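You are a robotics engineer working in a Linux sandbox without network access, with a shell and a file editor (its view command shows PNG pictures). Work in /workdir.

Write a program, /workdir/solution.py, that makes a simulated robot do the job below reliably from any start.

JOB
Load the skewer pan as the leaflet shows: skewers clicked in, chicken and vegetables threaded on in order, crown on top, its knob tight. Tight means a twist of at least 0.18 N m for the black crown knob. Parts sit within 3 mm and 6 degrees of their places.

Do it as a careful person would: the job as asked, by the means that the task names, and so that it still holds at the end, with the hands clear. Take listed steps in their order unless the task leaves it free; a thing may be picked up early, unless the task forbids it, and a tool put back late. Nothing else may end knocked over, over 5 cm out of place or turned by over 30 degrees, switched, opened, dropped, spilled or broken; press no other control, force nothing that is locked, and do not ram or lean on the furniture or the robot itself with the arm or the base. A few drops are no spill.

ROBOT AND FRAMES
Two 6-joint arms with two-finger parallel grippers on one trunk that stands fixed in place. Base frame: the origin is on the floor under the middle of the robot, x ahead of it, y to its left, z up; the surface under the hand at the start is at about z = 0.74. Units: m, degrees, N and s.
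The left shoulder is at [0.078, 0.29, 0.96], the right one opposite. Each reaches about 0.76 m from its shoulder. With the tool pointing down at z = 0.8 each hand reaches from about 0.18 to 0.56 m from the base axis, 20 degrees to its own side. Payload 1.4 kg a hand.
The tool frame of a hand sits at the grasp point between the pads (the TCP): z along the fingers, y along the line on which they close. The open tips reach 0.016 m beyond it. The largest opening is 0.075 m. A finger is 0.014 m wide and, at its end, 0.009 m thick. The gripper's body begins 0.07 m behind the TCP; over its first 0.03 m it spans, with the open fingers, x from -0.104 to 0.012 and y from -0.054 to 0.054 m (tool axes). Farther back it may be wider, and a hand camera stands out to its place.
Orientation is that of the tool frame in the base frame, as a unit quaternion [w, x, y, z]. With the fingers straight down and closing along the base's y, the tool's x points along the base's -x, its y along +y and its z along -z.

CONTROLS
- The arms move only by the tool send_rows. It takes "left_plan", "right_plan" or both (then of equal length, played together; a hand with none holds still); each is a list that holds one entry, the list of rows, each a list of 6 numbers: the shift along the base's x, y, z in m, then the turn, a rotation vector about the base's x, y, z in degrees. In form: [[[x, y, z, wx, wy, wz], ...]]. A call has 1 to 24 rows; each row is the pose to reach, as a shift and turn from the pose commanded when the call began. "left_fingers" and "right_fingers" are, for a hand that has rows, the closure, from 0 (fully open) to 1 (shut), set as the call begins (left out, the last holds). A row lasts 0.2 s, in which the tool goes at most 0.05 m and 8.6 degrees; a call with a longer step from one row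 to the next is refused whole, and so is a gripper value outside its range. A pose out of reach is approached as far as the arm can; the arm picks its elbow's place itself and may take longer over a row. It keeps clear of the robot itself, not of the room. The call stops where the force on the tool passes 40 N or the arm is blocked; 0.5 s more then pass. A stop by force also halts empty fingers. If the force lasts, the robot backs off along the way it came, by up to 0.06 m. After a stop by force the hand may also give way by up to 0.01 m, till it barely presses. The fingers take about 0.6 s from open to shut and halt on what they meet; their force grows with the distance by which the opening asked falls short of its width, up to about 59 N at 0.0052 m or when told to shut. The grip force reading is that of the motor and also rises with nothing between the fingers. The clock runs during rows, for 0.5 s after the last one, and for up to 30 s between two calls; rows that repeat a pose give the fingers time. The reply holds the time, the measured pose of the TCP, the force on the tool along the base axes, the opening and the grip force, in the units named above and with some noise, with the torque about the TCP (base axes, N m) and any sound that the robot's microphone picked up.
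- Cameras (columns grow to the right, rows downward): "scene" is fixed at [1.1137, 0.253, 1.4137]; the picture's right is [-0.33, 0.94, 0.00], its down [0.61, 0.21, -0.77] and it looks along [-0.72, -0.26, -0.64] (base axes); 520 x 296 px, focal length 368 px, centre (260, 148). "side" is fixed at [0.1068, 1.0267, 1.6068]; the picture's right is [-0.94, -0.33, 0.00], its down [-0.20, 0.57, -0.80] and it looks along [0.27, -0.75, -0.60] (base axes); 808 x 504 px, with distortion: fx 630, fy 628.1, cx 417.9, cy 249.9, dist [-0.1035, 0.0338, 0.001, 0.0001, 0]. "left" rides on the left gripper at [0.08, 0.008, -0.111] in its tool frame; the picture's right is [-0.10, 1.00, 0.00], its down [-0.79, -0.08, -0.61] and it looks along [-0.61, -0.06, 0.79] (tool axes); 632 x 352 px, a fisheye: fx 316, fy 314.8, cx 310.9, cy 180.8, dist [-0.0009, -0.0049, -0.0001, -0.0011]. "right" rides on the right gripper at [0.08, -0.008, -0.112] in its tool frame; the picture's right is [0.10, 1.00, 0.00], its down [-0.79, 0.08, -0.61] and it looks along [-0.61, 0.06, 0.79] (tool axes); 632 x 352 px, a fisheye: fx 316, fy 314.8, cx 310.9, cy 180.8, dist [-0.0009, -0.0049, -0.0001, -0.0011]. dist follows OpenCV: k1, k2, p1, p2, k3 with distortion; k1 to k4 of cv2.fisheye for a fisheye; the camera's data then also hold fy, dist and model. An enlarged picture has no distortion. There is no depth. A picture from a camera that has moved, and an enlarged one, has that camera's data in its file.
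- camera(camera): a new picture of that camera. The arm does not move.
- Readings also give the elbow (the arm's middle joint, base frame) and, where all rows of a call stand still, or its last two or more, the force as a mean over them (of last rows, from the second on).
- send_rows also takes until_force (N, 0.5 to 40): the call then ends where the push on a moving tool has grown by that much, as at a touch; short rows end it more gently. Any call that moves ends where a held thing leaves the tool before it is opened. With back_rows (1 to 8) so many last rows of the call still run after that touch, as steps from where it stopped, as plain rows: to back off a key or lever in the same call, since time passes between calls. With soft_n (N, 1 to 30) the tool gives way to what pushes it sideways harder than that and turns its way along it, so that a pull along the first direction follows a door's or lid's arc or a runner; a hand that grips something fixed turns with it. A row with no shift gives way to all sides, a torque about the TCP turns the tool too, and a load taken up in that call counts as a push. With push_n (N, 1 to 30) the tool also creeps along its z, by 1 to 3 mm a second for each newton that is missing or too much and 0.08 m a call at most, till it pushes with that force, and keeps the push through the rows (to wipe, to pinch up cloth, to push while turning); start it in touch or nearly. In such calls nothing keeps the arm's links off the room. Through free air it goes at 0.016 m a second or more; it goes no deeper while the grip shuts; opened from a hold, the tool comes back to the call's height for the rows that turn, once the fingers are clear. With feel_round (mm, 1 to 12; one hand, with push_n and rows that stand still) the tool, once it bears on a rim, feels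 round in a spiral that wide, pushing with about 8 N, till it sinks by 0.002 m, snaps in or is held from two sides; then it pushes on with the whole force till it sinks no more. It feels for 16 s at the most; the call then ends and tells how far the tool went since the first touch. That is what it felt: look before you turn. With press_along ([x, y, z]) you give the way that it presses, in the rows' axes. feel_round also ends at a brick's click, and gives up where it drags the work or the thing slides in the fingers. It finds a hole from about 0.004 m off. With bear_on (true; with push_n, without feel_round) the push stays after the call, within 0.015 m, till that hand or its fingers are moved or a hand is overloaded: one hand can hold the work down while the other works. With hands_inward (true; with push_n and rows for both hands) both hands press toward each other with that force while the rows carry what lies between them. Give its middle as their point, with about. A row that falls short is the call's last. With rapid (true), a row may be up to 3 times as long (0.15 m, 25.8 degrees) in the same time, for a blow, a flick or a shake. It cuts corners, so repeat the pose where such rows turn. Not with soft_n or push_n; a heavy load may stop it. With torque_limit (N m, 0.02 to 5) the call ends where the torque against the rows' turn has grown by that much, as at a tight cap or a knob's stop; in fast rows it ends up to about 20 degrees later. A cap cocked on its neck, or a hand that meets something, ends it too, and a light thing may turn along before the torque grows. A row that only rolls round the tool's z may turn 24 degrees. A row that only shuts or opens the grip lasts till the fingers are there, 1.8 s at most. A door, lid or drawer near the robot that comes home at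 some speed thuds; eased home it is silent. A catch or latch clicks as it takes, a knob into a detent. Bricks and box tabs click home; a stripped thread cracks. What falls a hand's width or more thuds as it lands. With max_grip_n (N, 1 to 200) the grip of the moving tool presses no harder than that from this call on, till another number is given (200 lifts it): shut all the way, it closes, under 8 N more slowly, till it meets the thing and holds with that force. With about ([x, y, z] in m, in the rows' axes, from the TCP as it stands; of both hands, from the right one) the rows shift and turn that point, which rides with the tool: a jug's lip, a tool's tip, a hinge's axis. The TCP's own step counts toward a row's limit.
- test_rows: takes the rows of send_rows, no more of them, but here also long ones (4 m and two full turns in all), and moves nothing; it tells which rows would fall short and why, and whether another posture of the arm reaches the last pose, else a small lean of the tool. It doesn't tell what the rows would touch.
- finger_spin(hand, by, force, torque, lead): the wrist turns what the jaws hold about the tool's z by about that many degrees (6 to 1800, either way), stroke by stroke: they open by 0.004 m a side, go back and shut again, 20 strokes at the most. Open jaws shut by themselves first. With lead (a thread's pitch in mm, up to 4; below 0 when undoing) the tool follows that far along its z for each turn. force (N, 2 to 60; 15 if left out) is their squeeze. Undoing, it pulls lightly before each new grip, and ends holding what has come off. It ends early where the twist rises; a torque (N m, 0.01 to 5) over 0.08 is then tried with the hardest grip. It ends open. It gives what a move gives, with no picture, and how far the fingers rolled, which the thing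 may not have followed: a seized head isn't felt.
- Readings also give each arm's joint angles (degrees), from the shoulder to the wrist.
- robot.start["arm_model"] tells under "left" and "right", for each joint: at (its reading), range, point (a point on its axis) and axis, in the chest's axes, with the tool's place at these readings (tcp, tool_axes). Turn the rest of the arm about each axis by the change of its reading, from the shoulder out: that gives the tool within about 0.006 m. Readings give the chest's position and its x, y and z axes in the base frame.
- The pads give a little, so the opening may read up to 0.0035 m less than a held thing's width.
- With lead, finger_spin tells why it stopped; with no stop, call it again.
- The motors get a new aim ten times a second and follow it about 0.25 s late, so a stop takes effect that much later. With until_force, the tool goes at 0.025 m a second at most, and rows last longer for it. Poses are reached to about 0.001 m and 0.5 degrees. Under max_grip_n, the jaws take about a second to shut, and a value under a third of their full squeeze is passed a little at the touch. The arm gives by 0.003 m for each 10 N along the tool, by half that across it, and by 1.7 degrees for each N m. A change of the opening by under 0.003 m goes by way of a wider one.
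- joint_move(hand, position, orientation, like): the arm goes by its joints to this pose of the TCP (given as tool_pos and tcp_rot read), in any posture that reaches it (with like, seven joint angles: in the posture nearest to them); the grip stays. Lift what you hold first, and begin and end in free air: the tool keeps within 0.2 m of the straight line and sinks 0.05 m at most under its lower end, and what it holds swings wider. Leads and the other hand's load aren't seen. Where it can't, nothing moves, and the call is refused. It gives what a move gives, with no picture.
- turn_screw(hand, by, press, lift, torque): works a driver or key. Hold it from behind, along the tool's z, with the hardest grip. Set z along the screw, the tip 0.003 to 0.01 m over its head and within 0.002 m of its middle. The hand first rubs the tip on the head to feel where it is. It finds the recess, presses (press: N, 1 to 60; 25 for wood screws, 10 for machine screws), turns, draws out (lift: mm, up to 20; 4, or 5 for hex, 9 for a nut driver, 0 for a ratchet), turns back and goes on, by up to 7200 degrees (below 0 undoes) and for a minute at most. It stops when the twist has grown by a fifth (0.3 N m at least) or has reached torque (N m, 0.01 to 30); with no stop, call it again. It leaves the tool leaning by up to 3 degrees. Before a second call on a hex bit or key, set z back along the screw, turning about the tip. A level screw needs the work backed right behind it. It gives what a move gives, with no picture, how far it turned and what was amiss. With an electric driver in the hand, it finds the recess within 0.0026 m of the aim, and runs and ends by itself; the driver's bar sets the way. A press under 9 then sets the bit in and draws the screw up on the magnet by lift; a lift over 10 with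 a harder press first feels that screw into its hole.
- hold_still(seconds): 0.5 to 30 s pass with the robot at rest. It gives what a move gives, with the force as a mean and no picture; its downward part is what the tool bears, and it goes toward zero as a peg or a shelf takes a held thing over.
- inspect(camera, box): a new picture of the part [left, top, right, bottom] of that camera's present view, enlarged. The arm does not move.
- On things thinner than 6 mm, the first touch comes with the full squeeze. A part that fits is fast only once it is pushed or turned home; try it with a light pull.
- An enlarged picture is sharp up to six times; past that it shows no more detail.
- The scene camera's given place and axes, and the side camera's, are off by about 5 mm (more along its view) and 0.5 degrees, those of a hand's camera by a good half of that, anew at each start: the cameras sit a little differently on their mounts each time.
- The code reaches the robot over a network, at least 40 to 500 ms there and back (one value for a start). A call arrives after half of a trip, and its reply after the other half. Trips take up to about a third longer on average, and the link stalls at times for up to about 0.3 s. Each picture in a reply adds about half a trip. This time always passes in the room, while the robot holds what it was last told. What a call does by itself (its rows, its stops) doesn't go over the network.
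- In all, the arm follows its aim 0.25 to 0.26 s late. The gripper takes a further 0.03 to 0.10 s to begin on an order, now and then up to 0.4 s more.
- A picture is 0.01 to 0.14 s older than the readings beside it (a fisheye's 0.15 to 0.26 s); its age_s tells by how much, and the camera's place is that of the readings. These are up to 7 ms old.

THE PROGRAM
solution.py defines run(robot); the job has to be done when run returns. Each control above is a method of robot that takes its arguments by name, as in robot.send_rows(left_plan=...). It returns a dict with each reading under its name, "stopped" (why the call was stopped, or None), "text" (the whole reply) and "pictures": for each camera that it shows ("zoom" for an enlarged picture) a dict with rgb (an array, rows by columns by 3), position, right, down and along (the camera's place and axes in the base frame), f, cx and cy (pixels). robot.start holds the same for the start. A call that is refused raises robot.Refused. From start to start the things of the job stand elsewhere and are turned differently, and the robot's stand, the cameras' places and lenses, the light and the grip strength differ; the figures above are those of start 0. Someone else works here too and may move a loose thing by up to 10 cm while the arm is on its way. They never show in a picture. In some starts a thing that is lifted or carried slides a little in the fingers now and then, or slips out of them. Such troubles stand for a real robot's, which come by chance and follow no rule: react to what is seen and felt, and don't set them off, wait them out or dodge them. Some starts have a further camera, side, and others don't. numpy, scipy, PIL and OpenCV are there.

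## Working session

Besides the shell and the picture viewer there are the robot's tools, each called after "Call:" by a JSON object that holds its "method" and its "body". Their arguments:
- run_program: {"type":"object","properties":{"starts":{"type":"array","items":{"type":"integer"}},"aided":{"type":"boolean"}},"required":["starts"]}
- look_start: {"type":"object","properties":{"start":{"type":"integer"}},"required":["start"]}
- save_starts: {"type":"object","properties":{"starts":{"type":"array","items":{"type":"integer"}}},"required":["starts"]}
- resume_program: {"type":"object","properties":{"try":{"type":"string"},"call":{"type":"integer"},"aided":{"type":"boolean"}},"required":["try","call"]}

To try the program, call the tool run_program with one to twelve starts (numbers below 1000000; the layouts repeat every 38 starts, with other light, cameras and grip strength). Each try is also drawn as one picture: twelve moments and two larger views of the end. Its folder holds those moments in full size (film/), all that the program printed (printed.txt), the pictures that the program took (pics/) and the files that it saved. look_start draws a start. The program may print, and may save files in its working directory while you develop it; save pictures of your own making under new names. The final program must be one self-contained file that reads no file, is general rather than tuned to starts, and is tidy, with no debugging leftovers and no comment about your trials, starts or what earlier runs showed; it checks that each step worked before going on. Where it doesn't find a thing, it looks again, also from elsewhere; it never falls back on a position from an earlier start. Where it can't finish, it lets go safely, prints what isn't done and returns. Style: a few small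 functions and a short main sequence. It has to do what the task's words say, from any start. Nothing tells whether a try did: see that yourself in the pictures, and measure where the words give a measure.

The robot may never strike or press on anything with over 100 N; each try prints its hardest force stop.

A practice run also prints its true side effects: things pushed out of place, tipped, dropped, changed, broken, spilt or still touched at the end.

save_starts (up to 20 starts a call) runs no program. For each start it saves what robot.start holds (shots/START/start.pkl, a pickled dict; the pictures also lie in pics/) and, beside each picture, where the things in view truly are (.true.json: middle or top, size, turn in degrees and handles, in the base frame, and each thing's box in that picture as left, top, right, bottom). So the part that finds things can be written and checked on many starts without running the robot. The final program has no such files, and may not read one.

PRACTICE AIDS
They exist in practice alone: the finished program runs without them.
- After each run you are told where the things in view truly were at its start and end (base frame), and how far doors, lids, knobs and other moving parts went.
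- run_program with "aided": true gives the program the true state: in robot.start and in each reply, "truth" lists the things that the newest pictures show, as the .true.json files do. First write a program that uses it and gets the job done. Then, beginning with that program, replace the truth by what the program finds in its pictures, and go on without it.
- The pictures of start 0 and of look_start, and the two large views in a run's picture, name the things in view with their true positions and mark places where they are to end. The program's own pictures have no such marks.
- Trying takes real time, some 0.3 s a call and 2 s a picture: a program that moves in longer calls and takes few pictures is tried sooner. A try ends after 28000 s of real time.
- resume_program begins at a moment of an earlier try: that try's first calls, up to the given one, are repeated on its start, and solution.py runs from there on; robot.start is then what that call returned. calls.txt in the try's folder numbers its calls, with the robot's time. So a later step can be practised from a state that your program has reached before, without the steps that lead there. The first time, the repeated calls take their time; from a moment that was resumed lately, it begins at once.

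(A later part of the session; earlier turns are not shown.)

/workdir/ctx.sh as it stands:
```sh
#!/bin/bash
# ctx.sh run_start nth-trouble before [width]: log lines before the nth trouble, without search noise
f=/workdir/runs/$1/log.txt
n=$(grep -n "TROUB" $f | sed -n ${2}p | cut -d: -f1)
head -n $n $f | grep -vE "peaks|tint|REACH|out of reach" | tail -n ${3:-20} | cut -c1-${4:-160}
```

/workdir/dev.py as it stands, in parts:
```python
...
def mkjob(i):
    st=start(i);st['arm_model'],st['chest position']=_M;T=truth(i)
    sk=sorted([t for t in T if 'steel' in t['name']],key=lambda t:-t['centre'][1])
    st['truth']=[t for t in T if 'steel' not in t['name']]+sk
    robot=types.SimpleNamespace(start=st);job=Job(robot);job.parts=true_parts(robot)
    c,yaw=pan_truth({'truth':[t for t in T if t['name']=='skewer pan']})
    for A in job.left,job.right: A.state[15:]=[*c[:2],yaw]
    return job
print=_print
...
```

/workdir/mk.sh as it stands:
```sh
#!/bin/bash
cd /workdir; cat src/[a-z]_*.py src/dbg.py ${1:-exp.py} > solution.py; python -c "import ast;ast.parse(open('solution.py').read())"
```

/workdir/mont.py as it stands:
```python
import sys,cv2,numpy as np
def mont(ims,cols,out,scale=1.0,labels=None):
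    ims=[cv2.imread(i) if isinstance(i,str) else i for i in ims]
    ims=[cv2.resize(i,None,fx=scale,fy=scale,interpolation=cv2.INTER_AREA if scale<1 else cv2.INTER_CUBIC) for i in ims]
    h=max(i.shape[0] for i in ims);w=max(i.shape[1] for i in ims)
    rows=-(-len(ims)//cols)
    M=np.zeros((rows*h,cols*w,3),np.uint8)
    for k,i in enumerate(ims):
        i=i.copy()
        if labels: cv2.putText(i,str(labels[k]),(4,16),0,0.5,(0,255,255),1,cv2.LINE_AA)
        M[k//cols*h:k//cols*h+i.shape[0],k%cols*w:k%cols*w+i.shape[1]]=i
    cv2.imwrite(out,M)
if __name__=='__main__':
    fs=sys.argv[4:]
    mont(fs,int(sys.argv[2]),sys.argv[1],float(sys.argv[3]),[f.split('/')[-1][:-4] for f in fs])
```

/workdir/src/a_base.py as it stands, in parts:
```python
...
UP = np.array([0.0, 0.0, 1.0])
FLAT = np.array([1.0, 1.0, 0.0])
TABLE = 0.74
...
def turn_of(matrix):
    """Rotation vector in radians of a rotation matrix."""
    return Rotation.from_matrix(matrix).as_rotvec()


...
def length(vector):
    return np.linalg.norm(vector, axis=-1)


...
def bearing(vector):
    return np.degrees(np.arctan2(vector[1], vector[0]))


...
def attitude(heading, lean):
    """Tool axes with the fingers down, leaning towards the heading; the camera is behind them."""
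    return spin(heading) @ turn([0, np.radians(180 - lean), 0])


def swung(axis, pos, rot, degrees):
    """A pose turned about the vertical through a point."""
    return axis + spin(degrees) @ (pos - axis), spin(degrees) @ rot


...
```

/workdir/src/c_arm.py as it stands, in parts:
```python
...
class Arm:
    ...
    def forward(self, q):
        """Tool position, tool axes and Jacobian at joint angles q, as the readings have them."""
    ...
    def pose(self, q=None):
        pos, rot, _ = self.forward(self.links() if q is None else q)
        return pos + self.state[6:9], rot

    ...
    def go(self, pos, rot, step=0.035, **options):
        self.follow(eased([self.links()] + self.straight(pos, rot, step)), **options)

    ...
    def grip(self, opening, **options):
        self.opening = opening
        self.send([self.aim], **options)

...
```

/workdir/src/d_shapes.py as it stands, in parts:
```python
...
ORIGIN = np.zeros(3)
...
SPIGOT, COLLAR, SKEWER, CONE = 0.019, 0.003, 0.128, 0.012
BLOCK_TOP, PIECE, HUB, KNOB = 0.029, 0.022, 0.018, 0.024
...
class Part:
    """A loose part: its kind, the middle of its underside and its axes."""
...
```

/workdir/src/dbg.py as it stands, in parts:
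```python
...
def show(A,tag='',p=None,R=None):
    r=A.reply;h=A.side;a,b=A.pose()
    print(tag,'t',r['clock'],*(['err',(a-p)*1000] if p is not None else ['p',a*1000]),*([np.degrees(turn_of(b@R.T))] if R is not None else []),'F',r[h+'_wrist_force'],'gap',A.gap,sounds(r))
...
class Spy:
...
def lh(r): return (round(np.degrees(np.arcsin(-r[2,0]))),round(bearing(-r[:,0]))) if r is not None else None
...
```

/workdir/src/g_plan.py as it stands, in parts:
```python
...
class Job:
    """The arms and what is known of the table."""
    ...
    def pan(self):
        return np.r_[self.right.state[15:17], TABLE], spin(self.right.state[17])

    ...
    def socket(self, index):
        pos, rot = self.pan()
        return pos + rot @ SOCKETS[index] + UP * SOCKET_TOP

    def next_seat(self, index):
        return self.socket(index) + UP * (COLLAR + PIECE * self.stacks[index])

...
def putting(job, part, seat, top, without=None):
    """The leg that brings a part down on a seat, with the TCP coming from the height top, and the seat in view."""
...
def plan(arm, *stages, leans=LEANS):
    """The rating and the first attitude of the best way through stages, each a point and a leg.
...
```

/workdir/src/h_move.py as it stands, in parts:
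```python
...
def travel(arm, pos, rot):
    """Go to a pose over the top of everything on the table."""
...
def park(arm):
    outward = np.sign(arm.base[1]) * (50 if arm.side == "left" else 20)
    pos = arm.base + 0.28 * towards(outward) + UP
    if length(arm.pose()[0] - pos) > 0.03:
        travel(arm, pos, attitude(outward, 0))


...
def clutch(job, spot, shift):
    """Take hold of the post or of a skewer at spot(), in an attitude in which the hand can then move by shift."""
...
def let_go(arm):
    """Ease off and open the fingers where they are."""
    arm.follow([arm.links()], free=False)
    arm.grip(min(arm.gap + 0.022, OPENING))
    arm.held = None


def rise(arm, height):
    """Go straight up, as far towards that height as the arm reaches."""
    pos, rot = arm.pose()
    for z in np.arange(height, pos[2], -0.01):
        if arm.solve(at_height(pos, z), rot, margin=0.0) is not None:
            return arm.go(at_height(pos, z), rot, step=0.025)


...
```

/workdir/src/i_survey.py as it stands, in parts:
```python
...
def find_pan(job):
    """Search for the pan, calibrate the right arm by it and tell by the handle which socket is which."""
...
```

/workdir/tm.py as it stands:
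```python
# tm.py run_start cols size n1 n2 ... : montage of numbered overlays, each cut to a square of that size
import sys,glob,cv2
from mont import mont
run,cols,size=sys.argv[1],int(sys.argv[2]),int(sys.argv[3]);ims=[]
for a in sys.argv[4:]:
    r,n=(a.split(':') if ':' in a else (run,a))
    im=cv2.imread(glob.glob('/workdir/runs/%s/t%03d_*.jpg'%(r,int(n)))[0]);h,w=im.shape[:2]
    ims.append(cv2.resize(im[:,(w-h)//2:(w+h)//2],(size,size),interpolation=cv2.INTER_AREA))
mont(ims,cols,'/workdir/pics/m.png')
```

```bash
cd /workdir && cat > t1.py <<'EOF'
from dev import *
print('layout pan r / far socket angle')
o=[]
for i in range(38):
    j=mkjob(i);d=j.pan()[0]-j.right.base;o.append('%d:%.2f/%d'%(i,length(d*FLAT),(j.right.state[17]-30-bearing(d)+60)%120-60))
print(' '.join(o))
job=mkjob(0);job.parts=[];a=job.right
for r in .42,.46,.50,.54,.58,.62:
  row=[]
  for ang in 0,15,30,45,60:
    a.state[15:]=[a.base[0]+r,a.base[1],ang+30];job.stacks=[-1]*3
    s=job.socket(0);x,R=plan(a,(s,putting(job,Part('skewer',s),s,TABLE+.175)))
    job.stacks=[1,1,1];s=job.next_seat(0)+UP*(SKEWER-COLLAR-PIECE-.04)
    y,Q=plan(a,(s,putting(job,Part('squash',s),s,TABLE+.195,0)))
    row.append('%2d@%s %2d@%s'%(x*1000,lh(R)[0] if R is not None else '--',y*1000,lh(Q)[0] if Q is not None else '--'))
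  print(r,' | '.join(row))
mont([cv2.imread('shots/%d/pics/000_scene.png'%i) for i in (15,17,21,25,20,30)],3,'pics/m.png')
EOF
python t1.py
```

```text
layout pan r / far socket angle
0:0.52/-25 1:0.52/-28 2:0.41/-20 3:0.50/-35 4:0.41/-24 5:0.54/-20 6:0.46/-12 7:0.56/-22 8:0.47/-23 9:0.54/-6 10:0.49/-14 11:0.44/-11 12:0.55/-34 13:0.47/-34 14:0.52/-36 15:0.68/16 16:0.45/-3 17:0.52/-4 18:0.52/-22 19:0.50/-3 20:0.38/-23 21:0.60/-11 22:0.54/-24 23:0.54/-33 24:0.40/0 25:0.59/-13 26:0.55/-26 27:0.51/-23 28:0.49/-10 29:0.53/-34 30:0.45/-26 31:0.58/-10 32:0.56/-18 33:0.54/-34 34:0.50/-36 35:0.51/-21 36:0.50/-11 37:0.52/-17
0.42 13@15 14@20 | 14@15 12@15 | 15@15 15@15 | 13@10 15@15 | 14@10 14@10
0.46  9@25 10@25 | 11@25 14@25 | 11@20 15@25 | 14@20 12@20 | 14@20 14@20
0.5  5@30  9@35 |  7@30  9@35 |  7@40 11@30 |  9@30 13@30 | 13@30 13@30
0.54  0@--  5@40 |  3@50  6@40 |  4@45  6@40 |  7@40  7@40 | 10@35  6@35
0.58  0@--  3@50 |  0@--  4@50 |  2@50  4@50 |  4@50  3@50 |  4@45  4@50
0.62  0@--  0@-- |  0@--  0@-- |  0@--  0@-- |  0@--  0@-- |  2@50  0@--
```

View /workdir/pics/m.png

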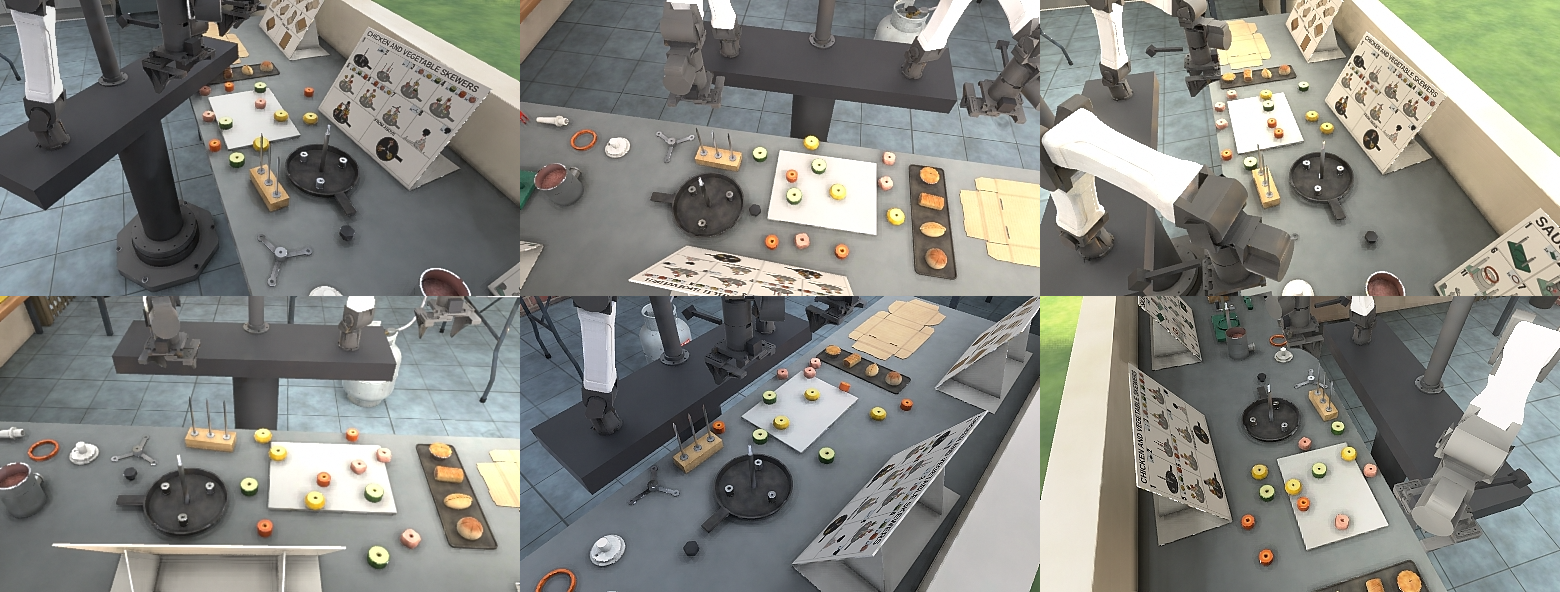

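```bash
cd /workdir && ./ctx.sh 033_start20 2 22 150; echo; grep -h "out of reach" runs/033_start20/log.txt | grep SOUND | cut -c1-230 | head -4; echo; ./ctx.sh 033_start20 5 6 150; echo; ./ctx.sh 033_start22 5 12 150;  ./ctx.sh 033_start22 6 3 150
```

```text
  [458] chicken 0.36 [789.6 103.4 742.2] [-10.5  -0.3   0.0]
  [459] face 0.35 [790.0 102.9 742.6] [-8.8  1.5  0.2]
  [460] crown 0.13 [740.0  49.9 740.3] [-0.2  0.0 70.6]
  [461] crown 0.14 [728.6 110.6 740.5] [ 0.1  0.0 10.6]
PARTS 7 ['boar 0.77 t0 [324.0 167.0]', 'crow 0.64 t1 18', 'knob 0.70 t0 [ 428.0 -364.0]', 'carr 0.86 t2 4', 'bloc 1.00 t0 [ 219.0 -157.0]', 'squa 0.84
STEP chicken on skewer 2 1207.8
plan pass left [(-30, 24)]
  [462] chicken 0.73 [166.7 259.4 747.1] [-2.1  4.5  0.8]
  [463] face 0.82 [166.1 259.0 747.0] [-1.0  2.2  0.8]
  grasp t 1256.8 err [54.8  4.2 65.0] [ 0.2  0.5 -0.2] F [-2.0, -2.2, 3.4] gap 0.0633 []
  [464] chicken 0.53 [166.6 259.5 746.2] [-1.0  2.1  0.8]
  [465] face 0.70 [166.3 258.7 746.0] [1.0 1.4 0.8]
  [466] chicken 0.50 [166.3 260.3 744.9] [0.5 1.5 0.8]
  [467] face 0.66 [166.0 259.5 744.9] [2.2 0.4 0.8]
  [468] chicken 0.54 [165.9 260.7 744.5] [1.7 0.3 0.8]
  [469] face 0.74 [165.8 259.9 744.5] [ 3.5 -0.4  0.8]
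  [470] chicken 0.56 [166.7 260.9 744.2] [ 2.9 -0.4  0.8]
  [471] face 0.66 [166.0 260.4 744.2] [ 3.9 -1.8  0.9]
  [472] chicken 0.59 [167.3 261.7 743.8] [ 3.1 -1.5  0.9]
  [473] face 0.66 [166.9 261.1 743.8] [ 4.2 -2.8  0.9]
  grasp t 1274.6 err [22.8 -2.8 64.3] [-2.0 -1.6  0.1] F [-0.4, -0.3, 4.0] gap 0.0633 []
TROUBLE Looking again, as the fingers do not get round the chicken

   SOUND 508 ["left hand out of reach, approached as far as the arm can: row 1 (row 1: the arm would meet the robot's body; short by 0.013 m and 4.0 degrees)"]
   SOUND 510 ["left hand out of reach, approached as far as the arm can: row 1 (row 1: the arm would meet the robot's body; short by 0.03 m and 0.0 degrees)"]
   SOUND 590 ["left hand out of reach, approached as far as the arm can: row 2 (row 2: the arm would meet the robot's body; short by 0.011 m and 1.0 degrees)"]
   SOUND 591 ["left hand out of reach, approached as far as the arm can: row 1 (row 1: the arm would meet the robot's body; short by 0.026 m and 2.0 degrees)"]

  [621] spot 0.57 [ 428.1 -141.1  734.6] [   1.2    0.5 -125.7]
  [622] pan 0.48 [ 425.6 -141.3  737.9] [   0.3    1.0 -125.9]
  [623] pan 0.28 [ 423.1 -149.8  738.1] [  -0.2    0.2 -126.1]
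  [624] pan 0.30 [ 421.1 -144.1  738.7] [  -0.0   -0.3 -125.4]
  [625] pan 0.42 [ 427.8 -144.2  740.2] [   0.3   -0.1 -125.6]
TROUBLE Looking again, as the pan is lost from sight

  [717] knob 0.76 [ 477.1 -119.9  934.3] [-5.4  0.1 96.1]
  [718] knob 0.46 [ 479.7 -123.3  937.9] [-10.3   0.8  96.8]
  [719] knob 0.49 [ 481.8 -124.3  940.5] [-21.5   5.4  91.6]
  [720] knob 0.48 [ 477.5 -121.9  936.1] [-0.1 -1.1 76.9]
  [721] knob 0.56 [ 478.1 -122.1  936.5] [-0.7 -2.1 80.4]
  [722] knob 0.49 [ 477.8 -121.6  936.0] [-0.2 -2.7 83.1]
  [723] knob 0.80 [ 476.7 -119.4  933.7] [-3.9 -0.5 95.5]
  [724] knob 0.51 [ 477.7 -120.5  935.3] [  0.7   2.1 101.5]
  [725] knob 0.56 [ 477.4 -120.4  935.1] [  1.4   2.2 105.0]
  [726] knob 0.51 [ 480.1 -121.4  936.6] [ -2.1   1.4 117.9]
  [727] pan 0.52 [ 476.7 -120.8  740.5] [  0.1  -0.0 -97.2]
TROUBLE Looking again, as the right arm does not reach [ 0.5 -0.1  1.0]
  [727] pan 0.52 [ 476.7 -120.8  740.5] [  0.1  -0.0 -97.2]
TROUBLE Looking again, as the right arm does not reach [ 0.5 -0.1  1.0]
TROUBLE Looking again, as the pan is not found
```

```bash
cd /workdir && python tm.py 033_start20 4 380 383 033_start18:433 033_start22:362 033_start22:363
```

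```text
(no output)
```

View /workdir/pics/m.png

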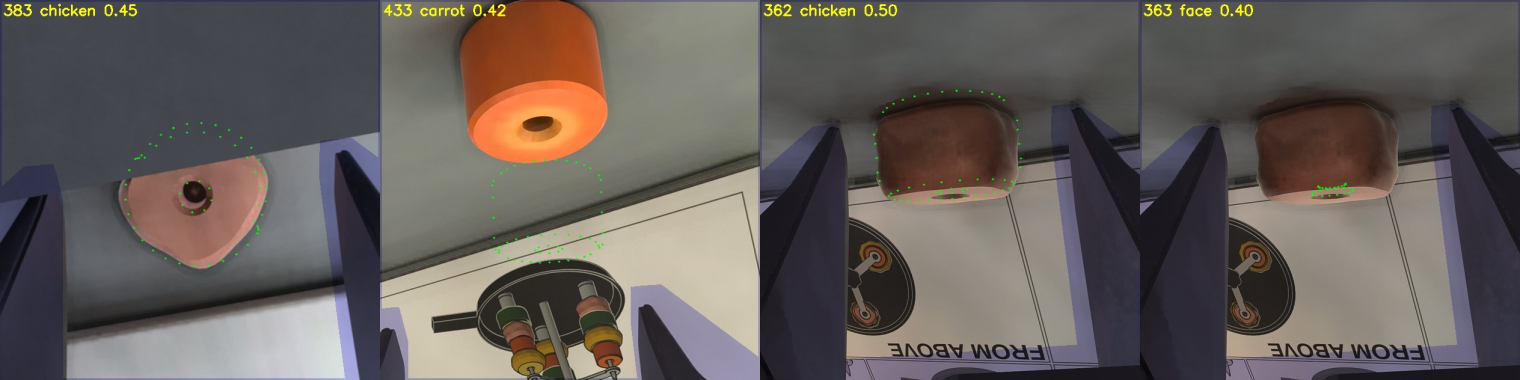

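```bash
cd /workdir && cat > exp.py <<'EOF'
def run(robot):
    robot=Spy(robot);job=Job(robot);A=job.left
    travel(A,np.array([.3,.26,.9]),attitude(0,0))
    p0,r0,_=A.forward(A.aim);res=[];first=True
    for op in (0.063,):
      A.grip(op)
      for h in (0,30,60,90,-30,-60):
        for l in (0,-10,-20,-30,-40,-50):
            row=[]
            for z in (.75,.765,.78,.80,.83):
                r=attitude(h,l);xs=np.arange(.27,.125,-.007)
                rows=[[*(np.array([x,.26,z])-p0),*np.degrees(turn_of(r@r0.T))] for x in xs]
                t=robot.r.test_rows(left_plan=[rows])['text']
                if first: print(t[:900]);first=False
                m=re.search(r'row (\d+):? ?\(?([^;\n]*)',t)
                row.append('%3d%s'%(xs[int(m[1])-1]*1000+7,'b' if 'body' in m[2] else 'j') if m else ' ok ')
            print('H',h,'L',l,' '.join(row))
    park(A);find_pan(job);R=job.right
    print('pan',job.pan()[0]*1000,R.state[17])
    rot=clutch(job,lambda:job.pan()[0]+UP*.11,ORIGIN);R.grip(0,max_grip_n=200)
    pos=R.pose()[0];show(R,'held')
    goal=swung(job.pan()[0],pos,rot,45)
    R.go(*goal,step=.012,free=False);show(R,'twisted',*goal)
    let_go(R);rise(R,TABLE+.2);R.state[17]+=45;find_pan(job);print('pan',job.pan()[0]*1000,R.state[17])
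    park(R)
EOF
./mk.sh
```

```text
(no output)
```

Call:
{"method": "run_program", "body": {"starts": [20], "aided": true}}

```text
start 20: the program ran to its end; ended at 155 s after 216 calls; force stops 0; side effects: none; picture: runs/034_start20/film.png
truly, at the start (base frame, m): skewer pan middle [0.413, -0.183, 0.821], turned -90.0 degrees; squash round middle [0.328, 0.062, 0.761], turned -108.0 degrees; chicken chunk middle [0.223, 0.375, 0.751], turned 93.0 degrees; courgette round middle [0.228, 0.126, 0.761], turned -118.0 degrees; carrot round middle [0.57, 0.378, 0.751], turned 81.0 degrees; courgette round middle [0.312, -0.012, 0.751], turned -3.0 degrees; chicken chunk middle [0.173, 0.255, 0.751], turned -84.0 degrees; courgette round middle [0.498, 0.05, 0.751], turned 80.0 degrees; squash round middle [0.322, 0.222, 0.761], turned 18.0 degrees; carrot round middle [0.194, -0.061, 0.751], turned -75.0 degrees; chicken chunk middle [0.248, 0.308, 0.761], turned 28.0 degrees; carrot round middle [0.377, 0.325, 0.757], turned 9.0 degrees; squash round middle [0.523, 0.286, 0.751], turned 19.0 degrees; three-armed crown middle [0.214, -0.327, 0.749], turned 173.0 degrees; steel skewer middle [0.225, -0.12, 0.823], turned -93.0 degrees; steel skewer middle [0.223, -0.164, 0.823], turned -93.0 degrees
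truly, at the end (base frame, m): skewer pan middle [0.413, -0.183, 0.821], turned -90.0 degrees; squash round middle [0.328, 0.062, 0.761], turned -108.0 degrees; chicken chunk middle [0.223, 0.375, 0.751], turned 93.0 degrees; courgette round middle [0.228, 0.126, 0.761], turned -118.0 degrees; carrot round middle [0.57, 0.378, 0.751], turned 81.0 degrees; courgette round middle [0.312, -0.012, 0.751], turned -3.0 degrees; chicken chunk middle [0.173, 0.255, 0.751], turned -84.0 degrees; courgette round middle [0.498, 0.05, 0.751], turned 80.0 degrees; squash round middle [0.322, 0.222, 0.761], turned 18.0 degrees; carrot round middle [0.194, -0.061, 0.751], turned -75.0 degrees; chicken chunk middle [0.248, 0.308, 0.761], turned 28.0 degrees; carrot round middle [0.377, 0.325, 0.757], turned 9.0 degrees; squash round middle [0.523, 0.286, 0.751], turned 19.0 degrees; three-armed crown middle [0.214, -0.327, 0.749], turned 173.0 degrees; steel skewer middle [0.225, -0.12, 0.823], turned -93.0 degrees; steel skewer middle [0.223, -0.164, 0.823], turned -93.0 degrees
```

```bash
cd /workdir && grep -v "^  \[\|peaks" runs/034_start20/log.txt | cut -c1-600
```

```text
left hand would fall short: row 4, 5, 6, 7, 8, 9, 10, 11, 12, 13, 14, 15, 16, 17, 18, 19, 20, 21 (row 4: the arm would meet the robot's body; short by 0.004 m and 0.0 degrees; no clear posture reaches the last pose from here)
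H 0 L 0 256b 199b 192b 213b 220b
H 0 L -10 178b 171b 185b 192b 199b
H 0 L -20 157b 164b 164b 171b 178b
H 0 L -30 150b 157b 164b 178b 178b
H 0 L -40 136b 150b 164b 178b 178b
H 0 L -50  ok  143b 157b 178b 178b
H 30 L 0 249b 199b 199b 199b 192b
H 30 L -10 192b 192b 192b 192b 192b
H 30 L -20 185b 185b 192b 192b 192b
H 30 L -30 178b 185b 185b 192b 192b
H 30 L -40 171b 178b 185b 192b 199b
H 30 L -50 157b 171b 185b 199b 199b
H 60 L 0 220b 220b 220b 220b 213b
H 60 L -10 213b 213b 213b 213b 206b
H 60 L -20 206b 206b 206b 206b 206b
H 60 L -30 206b 206b 206b 206b 206b
H 60 L -40 199b 206b 206b 206b 206b
H 60 L -50 192b 199b 206b 206b 206b
H 90 L 0 220b 220b 220b 220b 213b
H 90 L -10 220b 220b 220b 220b 220b
H 90 L -20 220b 220b 220b 220b 220b
H 90 L -30 220b 220b 220b 220b 220b
H 90 L -40 220b 220b 220b 220b 220b
H 90 L -50 220b 220b 220b 220b 220b
H -30 L 0 242b 199b 199b 199b 206b
H -30 L -10 192b 192b 192b 192b 192b
H -30 L -20 185b 185b 192b 192b 192b
H -30 L -30 178b 185b 185b 192b 192b
H -30 L -40 171b 178b 185b 192b 199b
H -30 L -50 157b 171b 185b 199b 199b
H -60 L 0 220b 220b 220b 220b 213b
H -60 L -10 213b 213b 213b 213b 206b
H -60 L -20 206b 206b 206b 206b 206b
H -60 L -30 206b 206b 206b 206b 206b
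H -60 L -40 199b 206b 206b 206b 206b
H -60 L -50 192b 199b 206b 206b 206b
  votes [0.2 0.0 2.3] t 103.0 p [ 294.7 -195.0  999.3] F [7.1, 0.4, 4.7] gap 0.0747 []
pan [ 414.5 -148.1  740.0] 269.36082812779273
plan clutch[0.0 0.0 0.0] [(10, 23)]
held t 113.0 p [ 411.4 -147.1  859.1] F [1.7, -0.8, 5.7] gap 0.0116 []
twisted t 115.9 err [-1.0  0.3 -0.1] [-0.1  0.1 -1.9] F [-5.1, -1.3, 0.3] gap 0.0117 []
  votes [2.5 0.3 0.1] t 150.5 p [ 277.8 -198.6 1000.3] F [5.8, 0.3, 4.1] gap 0.0338 []
pan [ 413.5 -147.7  740.0] -89.60788312177314
```

```bash
cd /workdir; n=$(grep -n "does not reach" runs/033_start22/log.txt | head -1 | cut -d: -f1); sed -n "$((n-32)),$((n+16))p" runs/033_start22/log.txt | grep -v "\] knob" | cut -c1-170; python tm.py 033_start20 3 500 622 623 624
```

```text
  grasp t 1869.3 err [-1.7 -0.4  9.9] [-0.1  0.2 -0.3] F [1.0, -2.0, 5.6] gap 0.0566 []
  grasp t 1871.3 err [2.0 0.8 6.4] [ 0.2 -1.0 -0.2] F [-2.8, -1.9, 13.1] gap 0.0564 []
  grasp t 1873.3 err [4.4 0.4 6.2] [ 0.2 -1.7 -0.0] F [-14.4, 1.1, 18.0] gap 0.0561 []
  lifted t 1877.8 p [ 425.4 -251.6  802.4] F [-0.9, 1.4, -7.2] gap 0.0306 []
plan put [380.0  30.0 740.0] [(40, 46)]
plan knob 14.5 [(10, 61)]
  grasp t 1896.6 err [-5.2  7.5 49.8] [-0.3  0.2  0.0] F [8.9, 9.2, -0.6] gap 0.056 []
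  grasp t 1900.9 err [ 1.5  1.3 11.5] [-0.1  0.1 -0.1] F [1.8, -0.5, 4.1] gap 0.056 []
  grasp t 1903.1 err [ 0.6  0.8 -0.5] [ 0.1 -0.0 -0.1] F [0.1, 1.0, 3.5] gap 0.056 []
  lifted t 1907.1 p [378.8  24.5 804.5] F [0.6, -0.1, -4.0] gap 0.0315 []
plan deliver [(7, 98)]
  [727] pan 0.52 [ 476.7 -120.8  740.5] [  0.1  -0.0 -97.2]
TROUBLE Looking again, as the right arm does not reach [ 0.5 -0.1  1.0]
  peaks pan []
  peaks pan [([0.41, -0.1], 0.33), ([0.46, -0.11], 0.32), ([0.48, -0.11], 0.32)]
  peaks pan [([0.48, -0.12], 0.21)]
  peaks pan [([0.55, -0.5], 0.19), ([0.55, -0.55], 0.17)]
  peaks pan [([0.16, -0.09], 0.24), ([0.48, -0.11], 0.2), ([0.45, -0.12], 0.17)]
TROUBLE Looking again, as the pan is not found
  peaks pan []
  peaks pan [([0.48, -0.12], 0.3), ([0.16, -0.12], 0.24), ([0.45, -0.12], 0.24)]
  [728] spot 0.68 [ 481.3 -118.4  738.8] [  2.1   0.0 -96.3]
  peaks pan [([0.45, -0.11], 0.38), ([0.48, -0.11], 0.34), ([0.41, -0.06], 0.21)]
  [729] spot 0.61 [ 477.7 -119.8  737.9] [ -0.3   1.6 -98.3]
  [730] pan 0.64 [ 477.9 -120.5  736.9] [ -0.7   0.9 -96.7]
  [731] pan 0.63 [ 481.1 -119.8  741.7] [  0.6  -0.3 -96.6]
  [732] pan 0.59 [ 477.1 -120.9  739.7] [ -0.0  -0.2 -95.7]
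  [733] pan 0.57 [ 479.3 -120.9  740.7] [  0.1  -0.1 -96.4]
  votes [1.7 0.3 0.3] t 1974.4 p [ 343.3 -170.7 1000.7] F [8.3, 2.0, 4.4] gap 0.0315 []
```

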